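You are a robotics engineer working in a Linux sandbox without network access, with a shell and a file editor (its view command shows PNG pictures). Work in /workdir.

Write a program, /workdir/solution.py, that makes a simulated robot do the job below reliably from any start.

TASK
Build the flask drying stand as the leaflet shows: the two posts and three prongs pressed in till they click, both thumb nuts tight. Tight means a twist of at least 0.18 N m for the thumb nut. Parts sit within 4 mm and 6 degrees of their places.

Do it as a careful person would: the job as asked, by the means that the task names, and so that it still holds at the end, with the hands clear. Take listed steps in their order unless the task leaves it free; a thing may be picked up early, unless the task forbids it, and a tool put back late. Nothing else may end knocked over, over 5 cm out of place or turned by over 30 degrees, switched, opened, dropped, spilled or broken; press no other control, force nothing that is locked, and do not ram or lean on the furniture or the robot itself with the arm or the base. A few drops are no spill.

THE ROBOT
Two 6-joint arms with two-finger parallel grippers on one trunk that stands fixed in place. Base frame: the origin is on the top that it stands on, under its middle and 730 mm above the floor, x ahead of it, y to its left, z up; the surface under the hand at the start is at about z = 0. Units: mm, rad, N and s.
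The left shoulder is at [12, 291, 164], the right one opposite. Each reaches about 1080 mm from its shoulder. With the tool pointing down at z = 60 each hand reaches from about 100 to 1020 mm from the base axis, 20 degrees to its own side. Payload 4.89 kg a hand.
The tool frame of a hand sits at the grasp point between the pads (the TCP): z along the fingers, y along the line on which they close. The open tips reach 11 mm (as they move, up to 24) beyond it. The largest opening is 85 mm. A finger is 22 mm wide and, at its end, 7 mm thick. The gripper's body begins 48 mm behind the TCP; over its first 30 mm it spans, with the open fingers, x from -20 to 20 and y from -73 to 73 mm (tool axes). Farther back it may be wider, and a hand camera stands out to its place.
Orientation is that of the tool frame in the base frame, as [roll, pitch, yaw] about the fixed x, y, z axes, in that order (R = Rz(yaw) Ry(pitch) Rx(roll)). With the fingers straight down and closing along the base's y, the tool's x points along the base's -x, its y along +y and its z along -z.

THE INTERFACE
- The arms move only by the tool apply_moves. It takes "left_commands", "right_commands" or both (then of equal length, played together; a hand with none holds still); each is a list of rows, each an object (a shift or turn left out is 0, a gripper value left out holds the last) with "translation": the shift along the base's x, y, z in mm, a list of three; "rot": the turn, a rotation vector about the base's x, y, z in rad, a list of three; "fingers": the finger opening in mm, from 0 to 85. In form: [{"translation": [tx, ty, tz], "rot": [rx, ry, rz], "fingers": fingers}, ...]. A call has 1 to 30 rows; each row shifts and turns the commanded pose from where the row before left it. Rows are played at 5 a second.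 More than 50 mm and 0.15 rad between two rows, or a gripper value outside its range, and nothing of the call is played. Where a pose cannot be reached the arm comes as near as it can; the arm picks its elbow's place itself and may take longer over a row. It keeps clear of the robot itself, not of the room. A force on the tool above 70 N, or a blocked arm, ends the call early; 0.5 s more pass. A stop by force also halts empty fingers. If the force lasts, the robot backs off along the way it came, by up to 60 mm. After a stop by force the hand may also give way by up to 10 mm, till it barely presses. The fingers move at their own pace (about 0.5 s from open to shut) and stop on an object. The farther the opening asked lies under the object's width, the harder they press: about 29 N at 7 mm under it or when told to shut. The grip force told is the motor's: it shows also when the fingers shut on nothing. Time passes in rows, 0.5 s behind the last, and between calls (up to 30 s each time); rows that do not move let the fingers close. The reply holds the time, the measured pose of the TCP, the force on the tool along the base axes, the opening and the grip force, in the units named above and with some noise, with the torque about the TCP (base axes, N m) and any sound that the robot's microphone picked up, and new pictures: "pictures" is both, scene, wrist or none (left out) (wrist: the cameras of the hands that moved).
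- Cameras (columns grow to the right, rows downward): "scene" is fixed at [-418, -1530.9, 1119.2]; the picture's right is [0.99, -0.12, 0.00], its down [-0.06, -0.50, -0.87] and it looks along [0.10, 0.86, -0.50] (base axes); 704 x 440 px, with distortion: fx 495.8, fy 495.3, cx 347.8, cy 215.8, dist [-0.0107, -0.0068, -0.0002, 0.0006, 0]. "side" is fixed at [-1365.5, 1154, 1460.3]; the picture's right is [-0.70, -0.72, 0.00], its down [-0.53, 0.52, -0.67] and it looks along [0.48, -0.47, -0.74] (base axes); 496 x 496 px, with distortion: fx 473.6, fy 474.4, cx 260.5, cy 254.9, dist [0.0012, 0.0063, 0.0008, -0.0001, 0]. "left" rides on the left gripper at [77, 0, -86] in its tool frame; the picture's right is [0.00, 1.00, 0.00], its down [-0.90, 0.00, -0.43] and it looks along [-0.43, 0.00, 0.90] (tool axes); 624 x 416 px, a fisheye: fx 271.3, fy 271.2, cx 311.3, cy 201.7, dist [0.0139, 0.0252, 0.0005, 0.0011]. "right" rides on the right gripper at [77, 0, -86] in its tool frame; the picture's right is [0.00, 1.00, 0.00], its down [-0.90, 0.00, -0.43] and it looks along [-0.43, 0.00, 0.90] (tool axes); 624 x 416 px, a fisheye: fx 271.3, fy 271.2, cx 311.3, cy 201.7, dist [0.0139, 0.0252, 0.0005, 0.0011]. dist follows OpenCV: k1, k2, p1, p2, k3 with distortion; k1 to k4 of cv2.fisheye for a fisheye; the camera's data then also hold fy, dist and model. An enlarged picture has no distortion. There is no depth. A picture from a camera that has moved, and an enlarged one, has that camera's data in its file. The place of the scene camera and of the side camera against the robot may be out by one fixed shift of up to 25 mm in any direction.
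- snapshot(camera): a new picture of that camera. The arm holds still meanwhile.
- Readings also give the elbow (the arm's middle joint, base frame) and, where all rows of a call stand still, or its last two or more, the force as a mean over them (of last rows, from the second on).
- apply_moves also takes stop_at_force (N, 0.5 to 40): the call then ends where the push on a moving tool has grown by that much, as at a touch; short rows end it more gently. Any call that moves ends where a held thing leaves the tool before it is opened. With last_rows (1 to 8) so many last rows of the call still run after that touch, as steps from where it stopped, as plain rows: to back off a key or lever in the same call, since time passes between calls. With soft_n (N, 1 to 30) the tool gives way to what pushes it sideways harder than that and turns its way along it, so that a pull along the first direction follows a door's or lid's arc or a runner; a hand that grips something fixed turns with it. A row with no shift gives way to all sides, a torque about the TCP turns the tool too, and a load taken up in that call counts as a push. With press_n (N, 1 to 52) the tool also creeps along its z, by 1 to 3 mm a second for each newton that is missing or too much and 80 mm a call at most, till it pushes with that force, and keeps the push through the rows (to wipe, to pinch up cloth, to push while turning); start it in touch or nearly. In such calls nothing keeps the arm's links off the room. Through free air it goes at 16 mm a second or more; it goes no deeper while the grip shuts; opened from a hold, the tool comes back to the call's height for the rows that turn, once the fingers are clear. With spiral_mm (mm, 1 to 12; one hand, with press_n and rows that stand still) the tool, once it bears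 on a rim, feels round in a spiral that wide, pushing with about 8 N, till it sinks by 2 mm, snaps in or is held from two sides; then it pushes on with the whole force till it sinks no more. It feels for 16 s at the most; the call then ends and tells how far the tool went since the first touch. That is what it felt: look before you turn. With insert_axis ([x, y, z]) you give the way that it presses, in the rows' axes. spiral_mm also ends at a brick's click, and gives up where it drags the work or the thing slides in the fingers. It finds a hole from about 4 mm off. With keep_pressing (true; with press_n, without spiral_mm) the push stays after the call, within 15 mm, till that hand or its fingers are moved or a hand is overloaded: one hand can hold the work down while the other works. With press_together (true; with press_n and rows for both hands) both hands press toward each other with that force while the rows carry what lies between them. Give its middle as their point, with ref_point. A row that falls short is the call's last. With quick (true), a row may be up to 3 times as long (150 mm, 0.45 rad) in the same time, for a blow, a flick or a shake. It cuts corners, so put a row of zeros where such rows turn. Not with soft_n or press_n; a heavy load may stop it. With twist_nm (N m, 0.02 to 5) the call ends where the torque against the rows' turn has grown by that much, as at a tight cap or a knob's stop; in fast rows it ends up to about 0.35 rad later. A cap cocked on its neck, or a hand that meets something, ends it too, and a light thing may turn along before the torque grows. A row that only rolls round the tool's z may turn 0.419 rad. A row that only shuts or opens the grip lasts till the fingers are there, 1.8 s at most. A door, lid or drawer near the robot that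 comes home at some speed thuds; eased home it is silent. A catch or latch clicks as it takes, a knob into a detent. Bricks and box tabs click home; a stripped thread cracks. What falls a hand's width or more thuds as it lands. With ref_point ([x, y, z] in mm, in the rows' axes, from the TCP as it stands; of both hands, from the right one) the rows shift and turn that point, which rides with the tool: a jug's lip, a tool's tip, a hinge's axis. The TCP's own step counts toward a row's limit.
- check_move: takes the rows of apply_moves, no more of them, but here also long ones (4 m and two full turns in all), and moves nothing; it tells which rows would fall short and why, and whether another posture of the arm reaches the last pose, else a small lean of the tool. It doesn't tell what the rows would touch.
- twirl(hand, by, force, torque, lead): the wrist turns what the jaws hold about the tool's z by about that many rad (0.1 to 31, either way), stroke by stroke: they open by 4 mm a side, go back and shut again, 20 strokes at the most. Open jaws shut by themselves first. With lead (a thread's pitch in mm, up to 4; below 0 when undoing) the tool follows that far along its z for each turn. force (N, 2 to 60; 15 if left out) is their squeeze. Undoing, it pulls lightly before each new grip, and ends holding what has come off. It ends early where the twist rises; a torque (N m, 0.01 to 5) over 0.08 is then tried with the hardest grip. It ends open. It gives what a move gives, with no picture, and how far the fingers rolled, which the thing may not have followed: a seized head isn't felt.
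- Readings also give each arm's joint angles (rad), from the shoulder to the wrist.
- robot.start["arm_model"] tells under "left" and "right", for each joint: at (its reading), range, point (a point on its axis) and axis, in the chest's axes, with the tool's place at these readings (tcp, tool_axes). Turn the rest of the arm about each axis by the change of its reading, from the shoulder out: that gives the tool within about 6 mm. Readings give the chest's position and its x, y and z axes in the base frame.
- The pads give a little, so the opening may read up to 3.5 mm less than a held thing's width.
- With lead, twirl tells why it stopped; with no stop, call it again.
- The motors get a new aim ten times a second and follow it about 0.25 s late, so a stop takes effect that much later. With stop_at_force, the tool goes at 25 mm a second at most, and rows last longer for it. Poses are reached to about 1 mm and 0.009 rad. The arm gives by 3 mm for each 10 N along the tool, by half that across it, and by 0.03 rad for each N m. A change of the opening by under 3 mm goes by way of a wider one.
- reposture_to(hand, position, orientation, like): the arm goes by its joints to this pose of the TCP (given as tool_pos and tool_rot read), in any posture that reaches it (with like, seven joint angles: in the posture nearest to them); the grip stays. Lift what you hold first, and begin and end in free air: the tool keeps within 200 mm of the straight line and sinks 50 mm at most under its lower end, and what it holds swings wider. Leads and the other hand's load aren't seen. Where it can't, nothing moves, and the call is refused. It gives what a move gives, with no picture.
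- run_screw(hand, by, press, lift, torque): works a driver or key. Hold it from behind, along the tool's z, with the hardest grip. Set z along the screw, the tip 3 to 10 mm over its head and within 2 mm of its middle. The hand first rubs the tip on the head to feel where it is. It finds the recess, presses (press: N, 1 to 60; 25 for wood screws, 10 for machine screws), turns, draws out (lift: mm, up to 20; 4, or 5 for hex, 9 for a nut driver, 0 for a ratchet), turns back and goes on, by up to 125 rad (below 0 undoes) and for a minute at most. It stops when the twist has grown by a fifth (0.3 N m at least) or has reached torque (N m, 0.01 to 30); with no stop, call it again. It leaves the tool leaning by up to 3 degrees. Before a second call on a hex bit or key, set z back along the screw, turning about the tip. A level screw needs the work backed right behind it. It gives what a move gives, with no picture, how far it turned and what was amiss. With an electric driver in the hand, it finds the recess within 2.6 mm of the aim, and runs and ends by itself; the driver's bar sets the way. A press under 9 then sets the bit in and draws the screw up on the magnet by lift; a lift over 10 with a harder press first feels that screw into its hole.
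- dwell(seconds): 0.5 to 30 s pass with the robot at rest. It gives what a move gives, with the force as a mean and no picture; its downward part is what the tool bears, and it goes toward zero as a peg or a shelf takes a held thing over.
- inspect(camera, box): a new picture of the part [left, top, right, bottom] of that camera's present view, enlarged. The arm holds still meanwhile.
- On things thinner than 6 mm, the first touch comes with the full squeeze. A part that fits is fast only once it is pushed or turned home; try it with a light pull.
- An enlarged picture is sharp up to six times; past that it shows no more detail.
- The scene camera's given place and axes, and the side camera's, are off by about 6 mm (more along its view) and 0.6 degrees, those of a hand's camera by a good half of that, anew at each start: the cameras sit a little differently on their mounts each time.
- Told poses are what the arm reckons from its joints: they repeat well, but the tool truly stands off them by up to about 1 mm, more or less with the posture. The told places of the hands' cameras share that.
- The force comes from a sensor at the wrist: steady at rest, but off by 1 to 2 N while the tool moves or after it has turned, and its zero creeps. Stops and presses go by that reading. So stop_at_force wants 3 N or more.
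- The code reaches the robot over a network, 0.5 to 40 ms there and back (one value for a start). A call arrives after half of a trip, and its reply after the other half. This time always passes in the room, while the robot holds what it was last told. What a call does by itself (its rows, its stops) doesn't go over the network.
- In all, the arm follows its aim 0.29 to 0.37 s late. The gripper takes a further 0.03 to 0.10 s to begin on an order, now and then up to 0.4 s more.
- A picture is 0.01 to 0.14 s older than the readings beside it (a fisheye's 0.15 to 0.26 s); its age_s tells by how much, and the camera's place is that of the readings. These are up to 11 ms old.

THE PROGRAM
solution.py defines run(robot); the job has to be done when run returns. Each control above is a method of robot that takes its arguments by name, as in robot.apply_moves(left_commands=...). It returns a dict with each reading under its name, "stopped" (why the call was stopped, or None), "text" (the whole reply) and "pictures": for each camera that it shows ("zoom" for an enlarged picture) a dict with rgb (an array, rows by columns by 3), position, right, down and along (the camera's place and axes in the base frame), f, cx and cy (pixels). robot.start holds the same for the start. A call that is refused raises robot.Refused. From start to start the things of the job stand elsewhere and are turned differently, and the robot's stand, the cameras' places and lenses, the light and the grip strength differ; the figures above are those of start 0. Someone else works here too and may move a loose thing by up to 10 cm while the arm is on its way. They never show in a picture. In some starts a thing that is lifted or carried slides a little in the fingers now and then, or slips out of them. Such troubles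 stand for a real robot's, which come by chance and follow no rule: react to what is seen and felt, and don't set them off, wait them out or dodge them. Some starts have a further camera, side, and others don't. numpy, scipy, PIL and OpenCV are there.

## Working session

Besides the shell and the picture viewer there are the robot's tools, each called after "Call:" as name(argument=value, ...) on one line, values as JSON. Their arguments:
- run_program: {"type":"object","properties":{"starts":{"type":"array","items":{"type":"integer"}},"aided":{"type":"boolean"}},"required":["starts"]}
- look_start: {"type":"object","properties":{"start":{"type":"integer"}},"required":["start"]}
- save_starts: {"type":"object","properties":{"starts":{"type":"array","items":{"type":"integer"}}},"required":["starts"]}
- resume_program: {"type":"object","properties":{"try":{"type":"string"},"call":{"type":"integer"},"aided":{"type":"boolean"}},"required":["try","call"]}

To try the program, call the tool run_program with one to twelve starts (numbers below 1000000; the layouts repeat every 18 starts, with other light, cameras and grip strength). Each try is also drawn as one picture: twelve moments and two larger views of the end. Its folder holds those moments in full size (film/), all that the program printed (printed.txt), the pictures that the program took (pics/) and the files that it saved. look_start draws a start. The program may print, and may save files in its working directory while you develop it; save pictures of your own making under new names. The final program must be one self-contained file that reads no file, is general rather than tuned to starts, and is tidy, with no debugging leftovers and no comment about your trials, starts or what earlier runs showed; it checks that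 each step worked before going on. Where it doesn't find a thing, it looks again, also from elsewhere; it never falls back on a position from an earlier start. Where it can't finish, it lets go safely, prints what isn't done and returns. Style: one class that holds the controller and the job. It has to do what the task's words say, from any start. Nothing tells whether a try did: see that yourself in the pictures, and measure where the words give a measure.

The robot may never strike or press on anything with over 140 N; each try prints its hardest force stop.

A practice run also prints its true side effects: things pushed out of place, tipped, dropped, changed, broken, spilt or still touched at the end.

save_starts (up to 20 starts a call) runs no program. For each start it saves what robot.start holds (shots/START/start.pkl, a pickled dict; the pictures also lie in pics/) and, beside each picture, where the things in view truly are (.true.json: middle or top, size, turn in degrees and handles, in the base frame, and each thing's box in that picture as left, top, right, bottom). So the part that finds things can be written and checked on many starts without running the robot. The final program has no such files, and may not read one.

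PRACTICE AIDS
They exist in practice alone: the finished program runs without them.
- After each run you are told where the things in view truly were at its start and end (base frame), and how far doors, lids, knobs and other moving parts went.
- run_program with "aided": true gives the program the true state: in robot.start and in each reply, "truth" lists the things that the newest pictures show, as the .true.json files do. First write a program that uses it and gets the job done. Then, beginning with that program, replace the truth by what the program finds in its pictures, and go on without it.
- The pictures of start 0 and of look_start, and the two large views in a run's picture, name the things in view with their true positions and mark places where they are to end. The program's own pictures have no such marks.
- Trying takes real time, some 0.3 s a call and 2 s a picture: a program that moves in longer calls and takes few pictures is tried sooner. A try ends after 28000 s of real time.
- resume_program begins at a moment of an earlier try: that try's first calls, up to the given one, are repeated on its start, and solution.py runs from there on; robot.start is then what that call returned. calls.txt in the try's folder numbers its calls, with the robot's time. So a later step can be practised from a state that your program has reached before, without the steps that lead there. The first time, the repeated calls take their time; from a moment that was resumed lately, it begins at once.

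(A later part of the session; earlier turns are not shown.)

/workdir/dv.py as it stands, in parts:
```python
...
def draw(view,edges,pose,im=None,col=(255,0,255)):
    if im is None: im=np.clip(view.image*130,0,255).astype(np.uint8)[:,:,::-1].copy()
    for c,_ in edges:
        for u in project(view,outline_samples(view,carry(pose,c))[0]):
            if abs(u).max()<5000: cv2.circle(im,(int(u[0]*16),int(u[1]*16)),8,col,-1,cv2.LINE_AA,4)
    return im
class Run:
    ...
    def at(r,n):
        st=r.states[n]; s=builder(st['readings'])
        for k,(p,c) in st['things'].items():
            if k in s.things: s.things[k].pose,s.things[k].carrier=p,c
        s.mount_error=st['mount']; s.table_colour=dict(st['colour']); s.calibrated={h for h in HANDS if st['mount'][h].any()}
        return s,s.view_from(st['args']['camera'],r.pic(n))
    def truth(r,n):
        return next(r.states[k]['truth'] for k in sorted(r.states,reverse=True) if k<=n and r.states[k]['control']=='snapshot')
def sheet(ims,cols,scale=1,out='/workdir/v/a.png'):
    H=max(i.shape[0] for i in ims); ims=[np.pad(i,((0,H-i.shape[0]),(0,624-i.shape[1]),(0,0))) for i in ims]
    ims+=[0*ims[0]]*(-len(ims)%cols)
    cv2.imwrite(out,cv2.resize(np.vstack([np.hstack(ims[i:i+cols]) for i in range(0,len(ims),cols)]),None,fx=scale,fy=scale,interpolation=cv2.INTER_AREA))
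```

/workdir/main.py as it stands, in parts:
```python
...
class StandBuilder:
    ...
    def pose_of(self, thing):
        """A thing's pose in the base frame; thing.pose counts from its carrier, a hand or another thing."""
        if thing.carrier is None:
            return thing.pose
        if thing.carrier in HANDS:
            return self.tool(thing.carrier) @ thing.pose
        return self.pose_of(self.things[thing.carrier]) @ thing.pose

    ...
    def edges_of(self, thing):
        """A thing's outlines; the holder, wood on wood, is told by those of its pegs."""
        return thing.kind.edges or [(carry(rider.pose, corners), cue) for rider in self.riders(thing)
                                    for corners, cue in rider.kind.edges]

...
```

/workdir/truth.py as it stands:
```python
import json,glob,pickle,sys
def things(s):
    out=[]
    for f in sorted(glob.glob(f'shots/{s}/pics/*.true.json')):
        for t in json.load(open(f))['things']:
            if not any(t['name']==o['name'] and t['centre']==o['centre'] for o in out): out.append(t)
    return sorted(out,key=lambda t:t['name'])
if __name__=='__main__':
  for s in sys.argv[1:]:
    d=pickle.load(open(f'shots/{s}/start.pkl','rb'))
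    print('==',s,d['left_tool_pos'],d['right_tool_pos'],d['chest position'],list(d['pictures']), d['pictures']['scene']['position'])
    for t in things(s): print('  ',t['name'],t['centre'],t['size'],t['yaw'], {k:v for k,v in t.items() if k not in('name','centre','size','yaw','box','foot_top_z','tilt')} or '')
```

```bash
cd /workdir && cat src/g_job.py tail.py dv.py lg.sh sh.py
```

```text
    # ------------------------------------------------------------ handling

    def must(self, stopped):
        if stopped:
            raise RuntimeError(f'a move ended early: {stopped}')

    def holds(self, hand, thing):
        return -4.5 < self.gap(hand) - thing.kind.width < 2.5

    def lower(self, hand, depth, force, pace=2.0):
        """Goes straight down till the tool has gone that deep or meets that force; tells whether it met it."""
        count = int(np.clip(np.ceil(depth / pace), 1, 30))
        rows = [row((0, 0, -depth / count))] * count
        return bool(self.call('apply_moves', **{hand + '_commands': rows}, stop_at_force=force)['stopped'])

    def press(self, hand, force, **options):
        if self.tool(hand)[2, 2] > -0.998:
            options['insert_axis'] = [0, 0, -1]
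        return self.call('apply_moves', **{hand + '_commands': [row()] * 5}, press_n=force, **options)

    def align(self, hand, pose, point=(0, 0, 0)):
        """Goes to a pose such that this point of the tool frame is as close to its place as the arm's steps allow."""
        self.must(self.move(hand, pose, rest=2, speed=0.6))
        for _ in range(3):
            twist = np.round(rotation_between(self.tool(hand), pose) / (1.15 * TURN_STEP)) * TURN_STEP
            turned = shift(*self.tool(hand)[:3, 3]) @ turn(*twist) @ shift(*-self.tool(hand)[:3, 3]) @ self.tool(hand)
            travel = np.round((carry(pose, point) - carry(turned, point)) / (1.1 * SHIFT_STEP)) * SHIFT_STEP
            if not (travel[:2].any() or abs(travel[2]) > 1.5 or twist.any()):
                break
            self.must(self.call('apply_moves', **{hand + '_commands': [row(travel, twist), row(), row()]})['stopped'])

    def pick(self, thing, seat):
        """Takes a thing such that it can go onto this seat; tells whether there was a way."""
        for _ in range(4):
            self.find(thing)
            stance = self.plan(thing, seat)
            if stance is None:
                return False
            hand, planned = stance.hand, self.pose_of(thing)
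            if not self.reach(hand, stance.top, stance.postures):
                raise RuntimeError(f'no clear way to the {thing.name}')
            self.set_gap(hand, thing.kind.width + OPENING)
            for pose in (None, stance.above):
                if pose is not None:
                    self.must(self.move(hand, self.pose_of(thing) @ inverse(planned) @ pose, rest=2, speed=0.6))
                if not self.is_there(hand, thing, stance.grip, planned):
                    break
            else:
                self.grasp(hand, thing, self.pose_of(thing) @ stance.grip, stance.above[2, 3] - stance.contact[2, 3])
                return True
        raise RuntimeError(f'the {thing.name} is not where it was seen')

    def is_there(self, hand, thing, grip, planned):
        """Looks whether a thing still lies as planned, with room for the hand round it."""
        view = self.snapshot(hand)
        loose = self.things.get(thing.carrier, thing)
        if not self.track(thing, view):
            loose.pose = None
            return False
        self.watch(view, loose)
        pose = self.pose_of(thing)
        if thing.kind.turns > 4 and abs(pose[2, 2]) > 0.9:
            self.put(thing, shift(*(pose - planned)[:3, 3]) @ planned, thing.carrier)
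        off = length(carry(self.pose_of(thing), thing.kind.corners) - carry(planned, thing.kind.corners)).max()
        return off < 15 and self.taking(hand, thing, grip) is not None

    def grasp(self, hand, thing, contact, hover):
        self.align(hand, shift(z=hover) @ contact)
        if self.lower(hand, self.tool(hand)[2, 3] - contact[2, 3], 7, pace=4):
            self.move(hand, shift(z=hover) @ self.tool(hand))
            raise RuntimeError(f'the fingers met something on the way down to the {thing.name}')
        self.set_gap(hand, 0)
        if not self.holds(hand, thing):
            self.set_gap(hand, thing.kind.width + OPENING)
            self.move(hand, shift(z=hover) @ self.tool(hand))
            raise RuntimeError(f'the fingers did not close on the {thing.name}')
        self.put(thing, self.pose_of(thing), hand)
        thing.pose[1, 3] -= carry(thing.pose, thing.kind.spots[0])[1]
        self.must(self.move(hand, shift(z=hover) @ self.tool(hand), speed=0.4))
        self.must(self.rise(hand))

    def measure_in_hand(self, hand, thing, view):
        """Measures how a thing sits between the pads."""
        if not self.holds(hand, thing):
            raise RuntimeError(f'the {thing.name} has left the fingers')
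        fit = self.fit(thing, [view], self.pose_of(thing), HELD, frame=self.tool(hand))
        if fit.quality > 0.55:
            self.put(thing, fit.pose, hand)

    def measure_base(self, hand, view):
        """Measures the base afresh, from beside the present pose if the held thing hides too much of it."""
        base, here = self.things['base'], self.tool(hand)
        for aside in (None, shift(y=85), shift(y=-85), shift(x=-90), shift(x=90)):
            if aside is not None:
                pose = here @ aside
                if self.slack(hand, joints_for(hand, straight(here, pose)), self.gap(hand), self.load_of(hand)).min() < 0:
                    continue
                self.must(self.move(hand, pose, rest=2))
                view = self.snapshot(hand)
            found = self.share_in_sight(base, view) > 0.3 and self.track(base, view)
            if aside is not None:
                self.must(self.move(hand, here))
            if found:
                return
        base.pose = None
        raise RuntimeError('the base is not where it was seen')

    def set_down(self, hand, thing, seat, carrier=None):
        """Carries the held thing to a seat, given in the frame of the carrier if any, and puts it in."""
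        def seat_pose():
            return seat if carrier is None else self.things[carrier].pose @ seat

        self.find(self.things['base'])
        planned = seat_pose()
        stance = self.setting(hand, thing, inverse(thing.pose), planned, self.joints(hand)[5])
        if stance is None:
            return False
        if not self.reach(hand, stance.top, stance.postures):
            raise RuntimeError(f'the {thing.name} did not get to its place')
        view = self.snapshot(hand)
        self.measure_in_hand(hand, thing, view)
        if carrier:
            self.measure_base(hand, view)
        if length(seat_pose()[:3, 3] - planned[:3, 3]) > 25:
            raise RuntimeError('the base has been moved')
        for look in (True, False):
            above = shift(z=thing.kind.lead_in + (10 if look else 5)) @ seat_pose() @ stance.spin
            self.align(hand, above @ inverse(thing.pose), thing.pose[:3, 3])
            if look:
                view = self.snapshot(hand)
                self.measure_in_hand(hand, thing, view)
                if carrier and self.share_in_sight(self.things[carrier], view) > 0.3:
                    self.track(self.things[carrier], view)
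        self.insert(hand, thing, seat_pose()[2, 3], carrier is not None)
        self.put(thing, seat_pose() @ stance.spin, carrier)
        return True

    def insert(self, hand, thing, level, fitted):
        """Lowers the held thing till its origin is at that level, feeling for the way in if it catches."""
        def missing():
            return self.pose_of(thing)[2, 3] - level

        level += THREAD * (fitted and thing.name.startswith('nut'))
        self.sounds.clear()
        self.lower(hand, missing() + 3, 4.5)
        if not fitted:
            return
        self.press(hand, thing.kind.push)
        if missing() > 2.5 and not self.clicked():
            self.press(hand, max(8, thing.kind.push), spiral_mm=4)
            self.lower(hand, missing() + 3, 4.5)
            self.press(hand, thing.kind.push)
        must_click = thing.name in IN_HOLDER
        if not self.holds(hand, thing) or (not self.clicked() if must_click else abs(missing()) > 2.5):
            self.move(hand, shift(z=thing.kind.lead_in + 12 - missing()) @ self.tool(hand), speed=0.3)
            raise RuntimeError(f'the {thing.name} did not go home')

    def clicked(self):
        """Whether the last sound of a catch was that of it taking."""
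        heard = ' '.join(self.sounds)
        return heard.rfind('snap') > heard.rfind('pop')

    def let_go(self, hand, thing):
        self.set_gap(hand, thing.kind.width + OPENING)
        top = carry(self.pose_of(thing), thing.kind.corners)[:, 2].max()
        self.must(self.move(hand, shift(z=max(20, top + 10 - self.lowest(self.tool(hand), self.gap(hand)))) @ self.tool(hand),
                            speed=0.4))
        self.must(self.rise(hand))

    # ------------------------------------------------------------ the job

    def roll(self, hand, angle, pace=0.4, **options):
        """Turns the hand about the upright, clockwise seen from above if the angle is above 0."""
        count = max(1, int(np.ceil(abs(angle) / pace)))
        rows = [row(twist=(0, 0, -angle / count))] * count + [row()]
        return self.call('apply_moves', **{hand + '_commands': rows}, **options)['stopped']

    def room_to_roll(self, hand, nut, way):
        """How far the hand can roll this way round the nut, up to one stroke."""
        angle = 0.0
        while angle < STROKE and self.slack(hand, joints_for(hand, self.tool(hand) @ turn(z=way * (angle + 0.25))),
                                            nut.kind.width + 10, handled=nut.name)[0] > -2:
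            angle += 0.2
        return angle

    def twist_felt(self, hand):
        return self.call('dwell', seconds=0.6)[hand + '_wrist_torque'][2]

    def regrip(self, hand, nut, angle):
        """Opens, rolls back by this angle and grips the nut again; gives the torque that the open hand reads."""
        self.set_gap(hand, nut.kind.width + 10)
        self.must(self.roll(hand, -angle))
        idle = self.twist_felt(hand)
        self.set_gap(hand, 0)
        if not self.holds(hand, nut):
            raise RuntimeError(f'the {nut.name} is off its stud')
        return idle

    def tighten(self, hand, nut):
        """Runs a nut down its stud stroke by stroke, then twists it tight; bears on it, which keeps the post in."""
        start = self.tool(hand)[2, 3]
        for _ in range(30):
            stopped = self.roll(hand, self.room_to_roll(hand, nut, 1), press_n=4, twist_nm=0.13)
            if stopped and start - self.tool(hand)[2, 3] > THREAD - 2.5:
                idle = self.regrip(hand, nut, min(1.0, self.room_to_roll(hand, nut, -1)))
                self.press(hand, 7)
                self.roll(hand, min(0.8, self.room_to_roll(hand, nut, 1)), pace=0.03, press_n=7, twist_nm=TIGHT + 0.05)
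                if self.twist_felt(hand) - idle > TIGHT:
                    self.press(hand, 12)
                    return
            self.regrip(hand, nut, self.room_to_roll(hand, nut, -1))
        raise RuntimeError(f'the {nut.name} did not come tight')

    def verify(self, hand, thing):
        view = self.snapshot(hand)
        pose = self.pose_of(thing)
        self.track(self.things['base'], view)
        self.fit(thing, [self.enlarge(view, self.outline(thing, pose))], self.pose_of(thing), [2, 2, 2, 0.02, 0.02, 0.02])

    def mount(self, thing):
        """Puts one part into the stand, trying again after setbacks; tells whether it is in."""
        for _ in range(ATTEMPTS):
            try:
                if thing.carrier not in HANDS:
                    self.find(self.things['base'])
                    if not self.pick(thing, self.things['base'].pose @ SEATS[thing.name]):
                        self.shift_aside(thing)
                        continue
                hand = thing.carrier
                if not self.set_down(hand, thing, SEATS[thing.name], 'base'):
                    self.shift_aside(thing)
                    continue
                if thing.name.startswith('nut'):
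                    self.tighten(hand, thing)
                self.let_go(hand, thing)
                self.verify(hand, thing)
                return True
            except (RuntimeError, self.robot.Refused) as setback:
                print(f'{thing.name}: {setback}')
                if thing.carrier in HANDS and not self.holds(thing.carrier, thing):
                    thing.carrier = thing.pose = None
        return False

    def shift_aside(self, thing):
        """Puts a thing down on a free place of the table, where it can be gripped better."""
        for place in self.free_places(thing):
            if thing.carrier in HANDS or self.pick(thing, place):
                hand = thing.carrier
                if self.set_down(hand, thing, place):
                    self.let_go(hand, thing)
                    return
        raise RuntimeError(f'found no way to handle the {thing.name}')

    def look_round(self):
        """Finds the things on the table and calibrates both hand cameras."""
        for hand in HANDS:
            self.move(hand, shift(z=430 - self.tool(hand)[2, 3]) @ self.tool(hand))
        self.search(*[self.things[name] for name in NAMES[:3]])
        for hand in sorted(HANDS, key=lambda hand: hand != self.hand_at_work()):
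            self.calibrate(hand)
        self.search(*self.things.values())

    def build(self):
        self.look_round()
        for name in SEATS:
            if not self.mount(self.things[name]):
                print('Not done:', ', '.join(name for name in SEATS if self.things[name].carrier != 'base'))
                break


def run(robot):
    StandBuilder(robot).build()


# ======== development tracing
import pickle, time, copy, traceback
_TN={'leaflet':'drying stand leaflet','base':'drying stand base','holder':'peg holder','grid':'draining grid','shelf':'slotted shelf','cup':'brush cup','nut':'thumb nut','post':'square post','prong':'flask prong'}
np.set_printoptions(suppress=True,precision=2,linewidth=250)
class Traced(StandBuilder):
    def __init__(s,robot):
        s.log=open('log.txt','w'); s.n=0; s.depth=0; s.states={}; s.truth=[]
        super().__init__(robot)
    def say(s,*a): print(' '*s.depth+' '.join(str(x) for x in a),file=s.log,flush=True)
    def call(s,control,**k):
        if control in('snapshot','inspect'):
            s.states[s.n+1]=dict(readings={a:b for a,b in s.readings.items() if a not in('pictures','arm_model','text')},things={n:(None if t.pose is None else t.pose.copy(),t.carrier) for n,t in s.things.items()},mount=copy.deepcopy(s.mount_error),colour=dict(s.table_colour),control=control,args=k)
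        try: r=super().call(control,**k)
        except Exception as e:
            s.say('#REFUSED',control,e); raise
        s.n+=1
        h=k.get('hand') or k.get('camera') or ('left' if 'left_commands' in k else 'right')
        if control in('snapshot','inspect'):
            s.states[s.n]['truth']=r.get('truth')
            s.say('#%d'%s.n,control,h,k.get('box',''))
            if control=='snapshot' and r.get('truth'): s.truth=r['truth']
        else:
            o={a:b for a,b in k.items() if not a.endswith('commands') and a!='hand'}; rows=k.get(h+'_commands',[])
            s.say('#%d'%s.n,'t%.0f'%r['t'],control if control!='apply_moves' else 'mv%d'%len(rows),h[0],o or '',r[h+'_tool_pos'],'F',r[h+'_ft_force'],'Tz',r[h+'_wrist_torque'][2],'g',r[h+'_finger_gap'],('STOP '+r['stopped'][:110]) if r['stopped'] else '',('HEARD '+r['heard']) if r.get('heard') else '',*[l[:150] for l in r['text'].split('\n') if l.startswith(('fingers rolled','felt','spiral','sank')) or 'spiral_mm' in k and not l.startswith(('left_','right_','chest','t:','stopped','heard'))])
        return r
    def err(s,thing):
        if not s.known(thing): return 'unknown'
        P=s.pose_of(thing); c=carry(P,thing.kind.middle); out='at %s yaw %.1f tilt %.1f'%(c.round(1),np.degrees(np.arctan2(P[1,0],P[0,0])),np.degrees(np.arccos(np.clip(P[2,2],-1,1))))
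        tr=[t for t in s.truth if t['name']==_TN[thing.name.split()[0]]]
        if tr:
            t=min(tr,key=lambda t:length(c-t['centre'])); out+=' | TRUE d %s yaw %s tilt %s'%((c-t['centre']).round(1),t['yaw'],t.get('tilt'))
        return out
def _wrap(name):
    f=getattr(StandBuilder,name)
    def g(s,*a,**k):
        th=[x for x in a if hasattr(x,'kind')]; t0=time.process_time()
        quiet=name in('fit','plan','candidates')
        if not quiet: s.say('>',name,*[x.name for x in th],*[x for x in a if isinstance(x,(str,int))]); s.depth+=1
        try: r=f(s,*a,**k)
        except Exception as e:
            if not quiet: s.depth-=1
            s.say('< EXC',name,repr(e)[:200]); raise
        if not quiet: s.depth-=1
        if name=='fit': s.say('fit',th[0].name,'q %.2f seen %.2f'%(r.quality,r.seen),'moved',(r.pose-a[2])[:3,3],(1000*rotation_between(a[2],r.pose)).round(0),('mount %s'%r.mount) if 'mount' in k else '')
        elif name=='candidates':
            if len(a)<3 or a[2]!=12 or r[0][0]<0.75: s.say('cand',th[0].name,a[2:],[(round(x[0],2),*x[1][:2,3].round().tolist()) for x in r[:3]])
        elif name=='plan': s.say('plan',th[0].name,r and (r.hand,r.contact[:3,3].round(),'tilt %.0f'%np.degrees(np.arccos(min(1,-r.contact[2,2]))),'cost %.1f'%r.cost),'%.1fs'%(time.process_time()-t0))
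        elif name in('track','spot','measure_in_hand'): s.say('<',name,r,s.err(th[0]),('inhand %s pitch %.1f'%(th[0].pose[:3,3],np.degrees(np.arctan2(th[0].pose[0,2],-th[0].pose[2,2])))) if th[0].carrier in HANDS else '')
        elif r is False: s.say('<',name,r)
        return r
    setattr(Traced,name,g)
for _n in 'fit plan candidates track spot measure_in_hand search calibrate pick grasp set_down insert let_go tighten mount shift_aside park measure_base verify inspect_stand'.split():
    if hasattr(StandBuilder,_n): _wrap(_n)
def run(robot):
    s=Traced(robot)
    try: s.build()
    except Exception: s.say(traceback.format_exc()); print(traceback.format_exc()[-600:])
    finally: pickle.dump(s.states,open('states.pkl','wb'))
def _mount(s,thing,_f=Traced.mount):
    ok=all(s.things[n].carrier=='base' for n in {'shelf':['post 1','post 2'],'nut 1':['shelf'],'nut 2':['shelf']}.get(thing.name,[])) and _f(s,thing)
    if not ok: s.say('SKIPPED',thing.name)
    return True
def _find(s,thing):
    if thing.pose is None and thing.name in SEATS:
        if getattr(thing,'looked',0): raise RuntimeError('gone')
        thing.looked=1
        for h in (s.hand_at_work(),):
            T=s.tool(h); s.set_gap(h,85); s.rise(h); s.snapshot(h); s.say('LOST',thing.name,[(t['centre'],t['yaw'],t.get('tilt')) for t in s.truth if t['name']==_TN[thing.name.split()[0]]])
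    StandBuilder.find(s,thing); thing.looked=0
Traced.mount=_mount; Traced.find=_find
import pickle,glob,json,sys,re,time,os
os.environ['OMP_NUM_THREADS']='1'; os.environ['OPENBLAS_NUM_THREADS']='1'
import truth
exec(compile(''.join(open(f).read() for f in sorted(glob.glob('/workdir/src/*.py'))),'/workdir/main.py','exec'))
open('/workdir/main.py','w').write(''.join(open(f).read() for f in sorted(glob.glob('/workdir/src/*.py'))))
np.set_printoptions(suppress=True,precision=2,linewidth=200)
def surveys():
    for d in sorted(glob.glob('/workdir/runs/01[34]_*')):
        n=int(d.split('start')[1]); yield n,pickle.load(open(d+'/survey.pkl','rb'))
def builder(readings): return StandBuilder(SimpleNamespace(start=readings))
TN={'leaflet':'drying stand leaflet','base':'drying stand base','holder':'peg holder','grid':'draining grid','shelf':'slotted shelf','cup':'brush cup','nut':'thumb nut','post':'square post','prong':'flask prong'}
def yaw_of(T): return np.degrees(np.arctan2(T[1,0],T[0,0]))
def draw(view,edges,pose,im=None,col=(255,0,255)):
    if im is None: im=np.clip(view.image*130,0,255).astype(np.uint8)[:,:,::-1].copy()
    for c,_ in edges:
        for u in project(view,outline_samples(view,carry(pose,c))[0]):
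            if abs(u).max()<5000: cv2.circle(im,(int(u[0]*16),int(u[1]*16)),8,col,-1,cv2.LINE_AA,4)
    return im
class Run:
    def __init__(r,key):
        r.dir=sorted(glob.glob('/workdir/runs/%s*'%key))[0]; r.states=pickle.load(open(r.dir+'/states.pkl','rb'))
        fs=sorted([f for f in glob.glob(r.dir+'/pics/*.png') if not os.path.basename(f).startswith('000')],key=lambda f:int(os.path.basename(f).split('_')[0]))
        ks=[k for k in sorted(r.states) if 'truth' in r.states[k]]
        r.files=dict(zip(ks,fs))
    def pic(r,n):
        p=json.load(open(r.files[n][:-3]+'json')); p['rgb']=cv2.imread(r.files[n])[:,:,::-1].copy(); return p
    def at(r,n):
        st=r.states[n]; s=builder(st['readings'])
        for k,(p,c) in st['things'].items():
            if k in s.things: s.things[k].pose,s.things[k].carrier=p,c
        s.mount_error=st['mount']; s.table_colour=dict(st['colour']); s.calibrated={h for h in HANDS if st['mount'][h].any()}
        return s,s.view_from(st['args']['camera'],r.pic(n))
    def truth(r,n):
        return next(r.states[k]['truth'] for k in sorted(r.states,reverse=True) if k<=n and r.states[k]['control']=='snapshot')
def sheet(ims,cols,scale=1,out='/workdir/v/a.png'):
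    H=max(i.shape[0] for i in ims); ims=[np.pad(i,((0,H-i.shape[0]),(0,624-i.shape[1]),(0,0))) for i in ims]
    ims+=[0*ims[0]]*(-len(ims)%cols)
    cv2.imwrite(out,cv2.resize(np.vstack([np.hstack(ims[i:i+cols]) for i in range(0,len(ims),cols)]),None,fx=scale,fy=scale,interpolation=cv2.INTER_AREA))
#!/bin/bash
# lg.sh run from to : compact log
f=$(ls -d /workdir/runs/$1*)/log.txt
sed -n "${2:-1},${3:-\$}p" $f | grep -v -E "^ *(> (search|park|track|spot|measure_in_hand|measure_base|let_go)|#[0-9]+ inspect)" | grep -v -E "^ *#[0-9]+ t[0-9]+ mv[0-9]+ [lr]  .* g [0-9.]+ *$" | sed -E 's/^ +//; s/stopped in row [0-9]+ \([a-z]+ hand\): //; s/the force on the tool changed by as much.{0,60}/touch/; s/ +/ /g; s/\[ /[/g' | cut -c1-${W:-210}
# sh.py [-sSCALE] [-cCOLS] run n n n [run n n]...
from dv import *
sc,cols,ims=0.7,3,[]
for a in sys.argv[1:]:
    if a.startswith('-s'): sc=float(a[2:])
    elif a.startswith('-c'): cols=int(a[2:])
    elif a.startswith('r'): R=Run(a[1:])
    else:
        im=cv2.imread(R.files[int(a)]); cv2.putText(im,R.dir.split('/')[-1]+' #'+a,(5,18),0,0.6,(0,0,255),2); ims.append(im)
sheet(ims,cols,sc)
```

```bash
cd /workdir && cat p1.py fk.py e1.py truth.py; ls runs; ls runs/015* | head -30; ls shots | head -50
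```

```text
from dv import *
def world(L,start=None):
    d=pickle.load(open(f'shots/{L}/start.pkl','rb')); s=builder(d); th=truth.things(L)
    nuts=[t for t in th if t['name']=='thumb nut']
    for name in NAMES[:8]:
        c=[t for t in th if t['name']==TN[name.split()[0]]]
        if name=='nut 2': c=c[1:]
        if not c and name=='holder':
            c=sorted([t for t in th if t['name']=='flask prong'],key=lambda t:-t['centre'][1])
        if c: s.things[name].pose=shift(*c[0]['centre'][:2])@turn(z=np.radians(c[0]['yaw']))
    return s
if __name__=='__main__':
  for L in range(int(sys.argv[1]),18,2):
    s=world(L); out=[]; t=time.time()
    for name,seat in SEATS.items():
        th=s.things[name]
        if th.pose is None: out.append(name+' ??'); s.things[name].pose=seat; th.carrier='base'; continue
        p=s.plan(th,s.things['base'].pose@seat)
        out.append(name+' NONE' if p is None else '%s %s t%.0f x%.0f c%.1f'%(name[:2],p.hand[0],np.degrees(np.arccos(min(1,-p.contact[2,2]))),p.grip[0,3],p.cost))
        th.pose=seat; th.carrier='base'
    print(L,' | '.join(out),'%.0fs'%(time.time()-t))
from p1 import *
class Fake:
    class Refused(Exception): pass
    def __init__(f,start): f.start={k:v for k,v in start.items() if k!='pictures'}; f.r=dict(f.start); f.rows=0
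    def apply_moves(f,left_commands=None,right_commands=None,**k):
        r=f.r=dict(f.r); r['stopped']=None
        for h,rows in(('left',left_commands),('right',right_commands)):
            if not rows: continue
            T=shift(*r[h+'_tool_pos']); T[:3,:3]=Rotation.from_euler('xyz',r[h+'_tool_rot']).as_matrix()
            for w in rows:
                f.rows+=1; T[:3,3]+=w.get('translation',0); T[:3,:3]=turn(*w.get('rot',[0,0,0]))[:3,:3]@T[:3,:3]
                if 'fingers' in w: r[h+'_finger_gap']=w['fingers']
            q=joints_for(h,T)[0]
            if not np.isfinite(q).all(): r['stopped']='unreachable'; continue
            r[h+'_tool_pos']=T[:3,3]; r[h+'_tool_rot']=Rotation.from_matrix(T[:3,:3]).as_euler('xyz'); r[h+'_joint angles']=np.insert(q,2,0)
        return r
def fake(L):
    s=world(L); s.robot=Fake(s.readings); th=truth.things(L)
    if s.things['holder'].pose is None: print('no holder')
    for h in HANDS: s.move(h,shift(z=430-s.tool(h)[2,3])@s.tool(h))
    return s
def why(s,h,pose,postures):
    q=joints_for(h,pose)[0]; o=other_hand(h)
    return 'park %s room(end) %.0f start %.0f  nofloor %.0f alone %.0f'%(s.park(o,postures),s.slack(h,q,s.gap(h),s.load_of(h),floor=TRAVEL_FLOOR)[0],s.slack(h,s.joints(h),s.gap(h),s.load_of(h),floor=TRAVEL_FLOOR)[0],s.slack(h,q,s.gap(h),s.load_of(h))[0],s.slack(h,q,s.gap(h),s.load_of(h),other=False)[0])+' q %s other %s'%(q,s.joints(o))
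if __name__=='__main__':
  for L in range(int(sys.argv[1]),18,2):
    s=fake(L); t=time.time()
    for name,seat in SEATS.items():
        th=s.things[name]; S=s.things['base'].pose@seat
        if th.pose is not None:
          for goal in [S]+s.free_places(th):
            p=s.plan(th,goal)
            if p: break
          if p is None: print(L,name,'NO PLAN')
          else:
            h=p.hand
            if not s.reach(h,p.top,p.postures): print(L,name,'pick',h,why(s,h,p.top,p.postures))
            else:
                s.set_gap(h,th.kind.width); s.move(h,p.contact); s.put(th,s.pose_of(th),h); s.move(h,p.above); s.rise(h)
                q=s.setting(h,th,inverse(th.pose),goal,s.joints(h)[5])
                if q is None: print(L,name,'no setting')
                elif not s.reach(h,q.top,q.postures): print(L,name,'set',h,why(s,h,q.top,q.postures))
                s.set_gap(h,th.kind.width+OPENING)
        th.pose=seat; th.carrier='base'
    print(L,'rows',s.robot.rows,'%.0fs'%(time.time()-t))
from dv import *
# calibrate each hand on the base from survey pictures, then fit all things
for n,S in list(surveys()):
    th=truth.things(n%18); tb=[t for t in th if t['name']==TN['base']][0]
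    for h in HANDS:
        views=[]; 
        for o in S:
            if o['hand']!=h: continue
            s=builder(o['readings']); v=s.view_from(h,o['pic'])
            T=shift(*tb['centre'][:2])@turn(z=np.radians(tb['yaw']))
            if in_sight(v,carry(T,rim(0,0,52,130,75)),[]).mean()>0.7: views.append(v)
        t=time.time()
        f=fit_pose(views,KINDS['base'].edges,T,[8,8,0.3,0.002,0.002,0.05],[],radii=(10,8,5,3,2,1.2,0.8,0.8),mount=np.zeros(6))
        print(n,h,len(views),'err',(f.pose[:3,3]-T[:3,3]).round(2),round(yaw_of(f.pose)-tb['yaw'],2),'q %.2f seen %.2f'%(f.quality,f.seen),f.mount,f.doubt[6:],'%.1fs'%(time.time()-t))
import json,glob,pickle,sys
def things(s):
    out=[]
    for f in sorted(glob.glob(f'shots/{s}/pics/*.true.json')):
        for t in json.load(open(f))['things']:
            if not any(t['name']==o['name'] and t['centre']==o['centre'] for o in out): out.append(t)
    return sorted(out,key=lambda t:t['name'])
if __name__=='__main__':
  for s in sys.argv[1:]:
    d=pickle.load(open(f'shots/{s}/start.pkl','rb'))
    print('==',s,d['left_tool_pos'],d['right_tool_pos'],d['chest position'],list(d['pictures']), d['pictures']['scene']['position'])
    for t in things(s): print('  ',t['name'],t['centre'],t['size'],t['yaw'], {k:v for k,v in t.items() if k not in('name','centre','size','yaw','box','foot_top_z','tilt')} or '')
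002_start0
003_start0
004_start0
005_start0
006_start0
007_start0
008_start0
009_start0
010_start0
011_start0
012_start0
013_start19
014_start21
014_start22
014_start23
014_start24
014_start26
014_start27
014_start28
014_start30
014_start32
014_start33
014_start34
014_start35
015_start0
016_start1
016_start10
016_start11
016_start12
016_start2
016_start3
016_start4
016_start5
016_start6
016_start7
016_start8
016_start9
calls.txt
film
film.png
log.txt
pics
printed.txt
solution.py
states.pkl
0
1
10
11
12
13
14
15
16
17
2
3
4
5
6
7
8
9
```

View /workdir/start0/pics/000_scene.png

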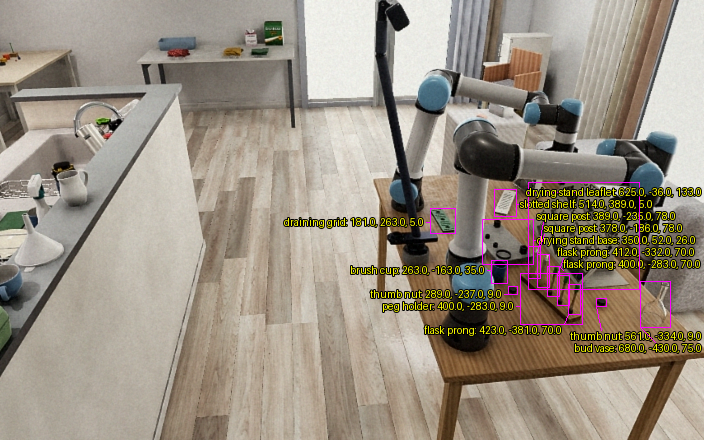

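```bash
cd /workdir && python3 - <<'E'
import truth,numpy as np
for L in range(18):
    th=truth.things(L)
    print(L,' | '.join('%s %d,%d y%d'%(t['name'].split()[-1][:5],t['centre'][0],t['centre'][1],t['yaw']) for t in th if t['name'] not in('square post','flask prong')))
E
for r in 015 016_start1 016_start2 016_start3 016_start4 016_start5 016_start6 016_start7 016_start8 016_start9 016_start10 016_start11 016_start12; do d=$(ls -d runs/$r* | head -1); [ $r = 016_start1 ] && d=runs/016_start1; echo "== $d"; sort $d/printed.txt | uniq -c | cut -c1-150 | head -8; grep -h LOST $d/log.txt | cut -c1-200; done
```

```text
0 cup 263,-163 y-110 | vase 680,-430 y-90 | grid 181,263 y-87 | base 350,52 y-82 | leafl 625,-36 y-90 | holde 400,-283 y-77 | shelf 514,389 y-123 | nut 289,-237 y-122 | nut 561,-334 y146
1 cup 356,-412 y150 | vase 680,-430 y-90 | grid 132,230 y-97 | base 353,95 y-95 | leafl 637,-6 y-89 | holde 448,-221 y-76 | shelf 419,437 y49 | nut 165,-242 y44 | nut 243,-106 y-88
2 cup 63,-189 y87 | vase 580,-530 y-90 | grid 103,235 y98 | base 279,-29 y-68 | leafl 550,-32 y-91 | holde 257,-352 y-97 | shelf 366,257 y-103 | nut 85,31 y-146 | nut 410,-270 y-18
3 cup 435,-50 y14 | vase 680,-430 y-90 | grid 254,349 y14 | base 169,81 y-96 | leafl 644,79 y-91 | napki 670,510 y-78 | holde 472,-255 y-93 | shelf 352,119 y68 | nut 484,135 y-121 | nut 263,-186 y-94
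4 cup 161,-304 y-153 | vase 680,-430 y-90 | grid 143,299 y165 | base 229,46 y76 | leafl 623,79 y-86 | holde 432,-266 y-75 | shelf 446,429 y30 | nut 357,-479 y1 | nut 399,-58 y-161
5 cup 448,-329 y97 | vase 580,-430 y-90 | grid 74,247 y-103 | base 265,63 y-71 | leafl 503,97 y-90 | holde 570,510 y-78 | napki 570,510 y-78 | holde 323,-235 y-91 | shelf 334,449 y143 | nut 105,113 y-155 | nut 106,-70 y-77
6 cup 328,-346 y63 | vase 680,-480 y-90 | grid 168,277 y-76 | base 255,13 y-27 | leafl 635,-108 y-93 | shelf 483,280 y3 | nut 228,-173 y96 | nut 151,-166 y-33
7 cup 199,59 y-67 | vase 630,-380 y-90 | grid 58,180 y-51 | base 364,174 y90 | leafl 581,117 y-87 | napki 620,560 y-78 | holde 290,-100 y-84 | shelf 376,498 y125 | nut 222,-337 y52 | nut 209,-14 y-79
8 cup 480,6 y-168 | vase 680,-430 y-90 | grid 171,284 y-156 | base 264,65 y37 | leafl 644,69 y-94 | napki 670,510 y-78 | holde 458,-244 y-74 | shelf 453,346 y-72 | nut 482,96 y-79 | nut 308,-288 y-43
9 cup 143,36 y-159 | vase 630,-380 y-90 | grid 284,428 y-119 | base 336,147 y-112 | leafl 591,159 y-90 | holde 342,-191 y-71 | shelf 85,220 y-94 | nut 121,-224 y55 | nut 505,-91 y9
10 cup 600,-308 y3 | vase 680,-430 y-90 | grid 125,248 y-28 | base 352,126 y-94 | leafl 585,35 y-82 | holde 370,-233 y-109 | shelf 454,431 y-90 | nut 193,-404 y-15 | nut 180,-288 y138
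11 cup 460,-579 y-159 | grid 88,185 y43 | base 272,-92 y128 | leafl 566,-191 y-80 | shelf 368,228 y-153 | nut 191,-362 y-75 | nut 70,-198 y-80
12 cup -30,-294 y-8 | vase 530,-380 y-90 | grid -58,257 y126 | base 213,85 y-89 | leafl 503,144 y-89 | shelf 262,364 y-60 | nut 161,-288 y23 | nut 93,85 y-168
13 cup 507,-125 y13 | vase 680,-430 y-90 | grid 146,205 y-52 | base 386,80 y-116 | leafl 653,109 y-90 | napki 670,510 y-78 | holde 413,-240 y-92 | shelf 459,363 y-89 | nut 323,-372 y-14 | nut 222,-93 y-156
14 cup 555,-180 y-169 | vase 680,-430 y-90 | grid 180,336 y-101 | base 305,68 y-97 | leafl 583,125 y-82 | holde 409,-270 y-95 | shelf 408,386 y-90 | nut 222,-285 y-43 | nut 297,-237 y178
15 cup 464,149 y-55 | vase 680,-330 y-90 | grid 205,520 y-159 | base 251,156 y127 | leafl 635,165 y-89 | holde 445,-176 y-90 | shelf 380,499 y93 | nut 212,-201 y-39 | nut 348,-220 y100
16 cup 133,-149 y8 | vase 680,-530 y-90 | grid 205,238 y144 | base 283,16 y18 | leafl 611,-93 y-93 | holde 425,-358 y-84 | shelf 478,291 y-115 | nut 433,-126 y180 | nut 230,-162 y-5
17 cup 304,-294 y-73 | vase 680,-430 y-90 | grid 269,381 y33 | base 306,105 y144 | leafl 634,8 y-89 | holde 452,-225 y-98 | shelf 530,322 y15 | nut 310,-83 y-94 | nut 281,-197 y9
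== runs/015_start0
      1 Not done: post 2, shelf, nut 1, nut 2, prong 1, prong 2, prong 3
      1 post 2: a move ended early: stopped in row 4 (right hand): the held thing left the tool; the commanded pose is now the measured one
      3 post 2: the post 2 is nowhere to be seen
== runs/016_start1
      2 nut 1: gone
      1 nut 1: the nut 1 did not get to its place
      1 nut 1: the nut 1 is nowhere to be seen
      3 nut 2: found no way to handle the nut 2
      1 nut 2: the nut 2 did not come tight
  LOST nut 1 [([258.0, -36.0, 14.0], 123.0, 60), ([243.0, -106.0, 9.0], -88.0, 0)]
== runs/016_start2
      4 cup: no clear way to the cup
      4 post 1: no clear way to the post 1
      4 post 2: no clear way to the post 2
      4 prong 3: no clear way to the prong 3
== runs/016_start3
      3 nut 1: found no way to handle the nut 1
      1 nut 1: the nut 1 did not come tight
      3 nut 2: found no way to handle the nut 2
      1 nut 2: the nut 2 did not come tight
      4 prong 2: the holder is nowhere to be seen
      4 prong 3: the holder is nowhere to be seen
== runs/016_start4
      4 cup: no clear way to the cup
      4 grid: no clear way to the grid
      3 nut 1: found no way to handle the nut 1
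      1 nut 1: the nut 1 did not come tight
      3 nut 2: gone
      1 nut 2: the nut 2 is nowhere to be seen
  LOST nut 2 [([505.0, -47.0, 32.0], -115.0, 80), ([403.0, -62.0, 14.0], -111.0, 90)]
== runs/016_start5
      1 grid: a move ended early: stopped in row 6 (right hand): the held thing left the tool; the commanded pose is now the measured one
      3 nut 1: found no way to handle the nut 1
      1 nut 1: the nut 1 did not come tight
      3 nut 2: gone
      1 nut 2: the nut 2 is nowhere to be seen
  LOST grid [([73.0, 238.0, 5.0], -103.0, 0)]
  LOST nut 2 [([70.0, -69.0, 127.0], 70.0, 31), ([93.0, -69.0, 9.0], -105.0, 0)]
== runs/016_start6
      4 grid: no clear way to the grid
      3 nut 1: found no way to handle the nut 1
      1 nut 1: the nut 1 did not come tight
      3 nut 2: found no way to handle the nut 2
      1 nut 2: the nut 2 did not come tight
      1 prong 1: no clear way to the prong 1
      3 prong 1: the holder is nowhere to be seen
      4 prong 2: the holder is nowhere to be seen
== runs/016_start7
      4 post 1: the post 1 is not where it was seen
      1 post 2: a move ended early: fell short
== runs/016_start8
      4 grid: no clear way to the grid
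      3 nut 1: found no way to handle the nut 1
      1 nut 1: the nut 1 did not come tight
      4 nut 2: no clear way to the nut 2
      4 prong 1: the holder is nowhere to be seen
      3 prong 2: the holder is nowhere to be seen
      1 prong 2: the prong 2 is not where it was seen
      4 prong 3: the holder is nowhere to be seen
== runs/016_start9
      4 grid: no clear way to the grid
      2 nut 1: found no way to handle the nut 1
      1 nut 1: the nut 1 did not come tight
      3 nut 2: found no way to handle the nut 2
      1 nut 2: the nut 2 did not come tight
== runs/016_start10
      4 nut 1: no clear way to the nut 1
      4 nut 2: no clear way to the nut 2
== runs/016_start11
      1 grid: a move ended early: stopped in row 3 (right hand): the held thing left the tool; the commanded pose is now the measured one
      4 post 1: the post 1 is not where it was seen
  LOST grid [([87.0, 186.0, 5.0], 43.0, 0)]
== runs/016_start12
      4 cup: no clear way to the cup
      4 shelf: no clear way to the shelf
  LOST cup [([-30.0, -294.0, 35.0], -8.0, 0)]
```

```bash
cd /workdir && for r in 015_start0 016_start5 016_start11; do echo == $r; grep -n -B7 -A2 "held thing left" runs/$r/log.txt | grep -v inspect | cut -c1-170 | sed -E 's/ +/ /g'; done; echo; grep -n -m3 "post 1" runs/016_start7/log.txt
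```

```text
== 015_start0
473- fit post 2 q 0.83 seen 1.00 moved [ 0.11 -0.12 -0.11] [ 0. -0. -2.] 
474- < track True at [ 389.2 -235.2 77.8] yaw -76.4 tilt 0.2 | TRUE d [ 0.2 -0.2 -0.2] yaw -77.0 tilt 0 
475- > grasp post 2 right
476- #187 t238 mv3 r [389.9, -235.5, 187.7] F [8.6, 5.5, -3.3] Tz 0.01 g 31.9 
477- #188 t243 mv19 r {'stop_at_force': 7} [390.1, -235.3, 115.9] F [-0.1, 0.0, -0.2] Tz -0.01 g 31.9 
478- #189 t244 mv2 r [390.1, -235.3, 115.9] F [0.1, -0.3, 0.7] Tz -0.01 g 14.1 
479- #190 t246 mv7 r [389.6, -235.4, 188.9] F [-0.1, -0.4, -0.4] Tz 0.0 g 10.7 
480: #191 t247 mv4 r [389.9, -235.5, 241.8] F [0.3, 0.1, 1.0] Tz 0.01 g 0.0 STOP stopped in row 4 (right hand): the held thing left the tool; the commanded pose is now
481: < EXC grasp RuntimeError('a move ended early: stopped in row 4 (right hand): the held thing left the tool; the commanded pose is now the measured one')
482: < EXC pick RuntimeError('a move ended early: stopped in row 4 (right hand): the held thing left the tool; the commanded pose is now the measured one')
483- > search base
484- > pick post 2
== 016_start5
133- fit grid q 1.00 seen 0.98 moved [ 0.19 -0.72 0.2 ] [-0. 0. -0.] 
134- < track True at [ 74.9 246.2 5.5] yaw 76.3 tilt 0.0 | TRUE d [ 0.9 -0.8 0.5] yaw -103.0 tilt 0 
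135- > grasp grid right
136- #60 t94 mv3 r [75.3, 245.9, 52.7] F [-0.2, -3.4, 0.8] Tz 0.11 g 73.9 
137- #61 t96 mv8 r {'stop_at_force': 7} [75.3, 246.3, 23.3] F [0.8, 0.1, 0.2] Tz 0.01 g 73.9 
138- #62 t98 mv2 r [75.2, 246.3, 23.7] F [-0.4, 0.3, -0.2] Tz -0.01 g 56.0 
139- #63 t99 mv3 r [75.4, 245.9, 51.6] F [0.4, 1.1, -5.6] Tz -0.05 g 56.0 
140: #64 t101 mv6 r [75.1, 245.2, 230.8] F [-0.3, 0.2, -0.2] Tz -0.01 g 0.0 STOP stopped in row 6 (right hand): the held thing left the tool; the commanded pose is now
141: < EXC grasp RuntimeError('a move ended early: stopped in row 6 (right hand): the held thing left the tool; the commanded pose is now the measured one')
142: < EXC pick RuntimeError('a move ended early: stopped in row 6 (right hand): the held thing left the tool; the commanded pose is now the measured one')
143- > search base
144- > pick grid
== 016_start11
198- fit grid q 1.00 seen 1.00 moved [-0.54 -0.68 0.15] [ 0. 0. -1.] 
199- < track True at [ 88. 185.2 5.4] yaw 43.4 tilt 0.0 | TRUE d [-0. 0.2 0.4] yaw 43.0 tilt 0 
200- > grasp grid right
201- #85 t128 mv3 r [88.2, 185.3, 53.2] F [-1.3, 0.0, 0.3] Tz 0.02 g 73.9 
202- #86 t130 mv8 r {'stop_at_force': 7} [88.1, 185.5, 23.1] F [-0.2, -0.1, -0.1] Tz 0.02 g 73.9 
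203- #87 t132 mv2 r [88.1, 185.5, 23.2] F [-0.2, -0.2, -0.2] Tz 0.0 g 55.9 
204- #88 t134 mv3 r [87.7, 185.2, 53.3] F [0.5, -0.2, -0.3] Tz -0.01 g 45.6 
205: #89 t135 mv5 r [88.1, 185.6, 75.9] F [0.3, -0.4, 0.1] Tz 0.04 g 0.0 STOP stopped in row 3 (right hand): the held thing left the tool; the commanded pose is now th
206: < EXC grasp RuntimeError('a move ended early: stopped in row 3 (right hand): the held thing left the tool; the commanded pose is now the measured one')
207: < EXC pick RuntimeError('a move ended early: stopped in row 3 (right hand): the held thing left the tool; the commanded pose is now the measured one')
208- > search base
209- > pick grid

82:> search leaflet base holder grid shelf cup nut 1 nut 2 post 1 post 2 prong 1 prong 2 prong 3
279:> mount post 1
281: > pick post 1
```

```bash
cd /workdir && for r in 016_start7 016_start11; do n=$(grep -n -m1 "mount post 1" runs/$r/log.txt | cut -d: -f1); echo == $r; W=200 ./lg.sh $r $n $((n+50)); done
```

```text
== 016_start7
> mount post 1
> pick post 1
plan post 1 ('right', array([286., 1., 115.]), 'tilt 0', 'cost 0.3') 0.1s
#128 snapshot right 
fit holder q 0.14 seen 1.00 moved [0.4 -0.73 0.06] [-0. -0. 3.] 
cand holder (25,) [(0.98, 290.0, -99.0), (0.27, 293.0, -113.0), (0.26, 292.0, -84.0)]
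fit holder q 0.70 seen 1.00 moved [-0.79 -0.55 0.2 ] [-0. 2. -6.] 
< spot True at [289.4 -99.5 9.7] yaw -84.4 tilt 0.1 | TRUE d [-0.6 0.5 0.7] yaw -84.0 tilt 0 
< track True at [289.4 -99.5 9.7] yaw -84.4 tilt 0.1 | TRUE d [-0.6 0.5 0.7] yaw -84.0 tilt 0 
fit post 1 q 0.67 seen 1.00 moved [0.05 -0.12 -0.02] [-0. 0. 3.] 
< track True at [279.8 -0.1 78.2] yaw -84.2 tilt 0.1 | TRUE d [-1.2 -0.1 0.2] yaw -84.0 tilt 0 
#133 snapshot right 
fit holder q 0.59 seen 0.78 moved [0.01 0.26 0.27] [-0. 1. 1.] 
cand holder (25,) [(0.59, 288.0, -99.0), (0.25, 290.0, -114.0), (0.22, 287.0, -81.0)]
< spot False at [289.4 -99.5 9.7] yaw -84.4 tilt 0.1 | TRUE d [-0.6 0.5 0.7] yaw -84.0 tilt 0 
cand holder (130,) [(0.84, 416.0, 7.0), (0.73, 416.0, 28.0), (0.7, 386.0, 24.0)]
fit holder q 0.14 seen 0.81 moved [-2.68 1.55 -0.04] [-0. -0. -29.] 
fit holder q 0.06 seen 0.86 moved [0.28 0.5 0.03] [-0. -0. -12.] 
fit holder q 0.12 seen 0.69 moved [2.04 -1.57 0.01] [-0. 0. 19.] 
< spot False at [289.4 -99.5 9.7] yaw -84.4 tilt 0.1 | TRUE d [-0.6 0.5 0.7] yaw -84.0 tilt 0 
< track False at [289.4 -99.5 9.7] yaw -84.4 tilt 0.1 | TRUE d [-0.6 0.5 0.7] yaw -84.0 tilt 0 
< track False at [279.8 -0.1 78.2] yaw -84.2 tilt 0.1 | TRUE d [-1.2 -0.1 0.2] yaw -84.0 tilt 0 
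#140 snapshot right 
cand holder (None,) [(0.96, 289.0, -99.0), (0.63, 498.0, 45.0), (0.63, 395.0, 110.0)]
fit holder q 0.86 seen 1.00 moved [0.3 -0.49 0.62] [-2. 2. 20.] 
== 016_start11
> mount post 1
> pick post 1
plan post 1 ('right', array([336., -352., 115.]), 'tilt 0', 'cost 0.5') 0.1s
#165 snapshot right 
fit holder q 0.69 seen 1.00 moved [1.61 1.04 -0.42] [2. -0. -2.] 
< track True at [305.3 -446. 9.1] yaw -108.9 tilt 0.1 | TRUE d [0.3 1. 0.1] yaw -109.0 tilt 0 
fit post 1 q 0.78 seen 1.00 moved [0.05 -0.24 -0.04] [0. 0. -1.] 
< track True at [337.8 -351.8 77.7] yaw -109.0 tilt 0.1 | TRUE d [0.8 0.2 -0.3] yaw -109.0 tilt 0 
#169 snapshot right 
fit holder q 0.58 seen 0.82 moved [-0.03 -0.42 0.21] [0. 1. 2.] 
cand holder (25,) [(0.76, 305.0, -444.0), (0.37, 300.0, -460.0), (0.3, 312.0, -425.0)]
fit holder q 0.57 seen 0.82 moved [0.08 -2.16 0.2 ] [-0. 0. 1.] 
< spot False at [305.3 -446. 9.1] yaw -108.9 tilt 0.1 | TRUE d [0.3 1. 0.1] yaw -109.0 tilt 0 
cand holder (130,) [(0.7, 305.0, -445.0), (0.58, 321.0, -399.0), (0.56, 402.0, -399.0)]
fit holder q 0.57 seen 0.82 moved [0.61 -1.69 -0.07] [1. 0. 8.] 
< spot False at [305.3 -446. 9.1] yaw -108.9 tilt 0.1 | TRUE d [0.3 1. 0.1] yaw -109.0 tilt 0 
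< track False at [305.3 -446. 9.1] yaw -108.9 tilt 0.1 | TRUE d [0.3 1. 0.1] yaw -109.0 tilt 0 
< track False at [337.8 -351.8 77.7] yaw -109.0 tilt 0.1 | TRUE d [0.8 0.2 -0.3] yaw -109.0 tilt 0 
#176 snapshot right 
cand holder (None,) [(0.97, 307.0, -445.0), (0.97, 275.0, -541.0), (0.75, 258.0, -582.0)]
fit holder q 0.84 seen 1.00 moved [-1.9 -0.73 -0.35] [1. 1. -15.] 
fit holder q 0.52 seen 1.00 moved [-2.25 0.48 -0.23] [1. 2. 10.] 
fit holder q 0.37 seen 1.00 moved [-1.44 -4.96 -0.13] [-0. 2. 30.] 
< spot True at [304.9 -445.9 9.2] yaw -108.9 tilt 0.1 
```

```bash
cd /workdir && python3 - <<'E'
from dv import *
ims=[]
for key,ns in(('016_start7',(128,133)),('016_start11',(165,169))):
    R=Run(key)
    for n in ns:
        s,v=R.at(n); h=s.things['holder']
        ims.append(draw(v,s.edges_of(h),s.pose_of(h)))
sheet(ims,2,1.2)
E
```

```text
(no output)
```

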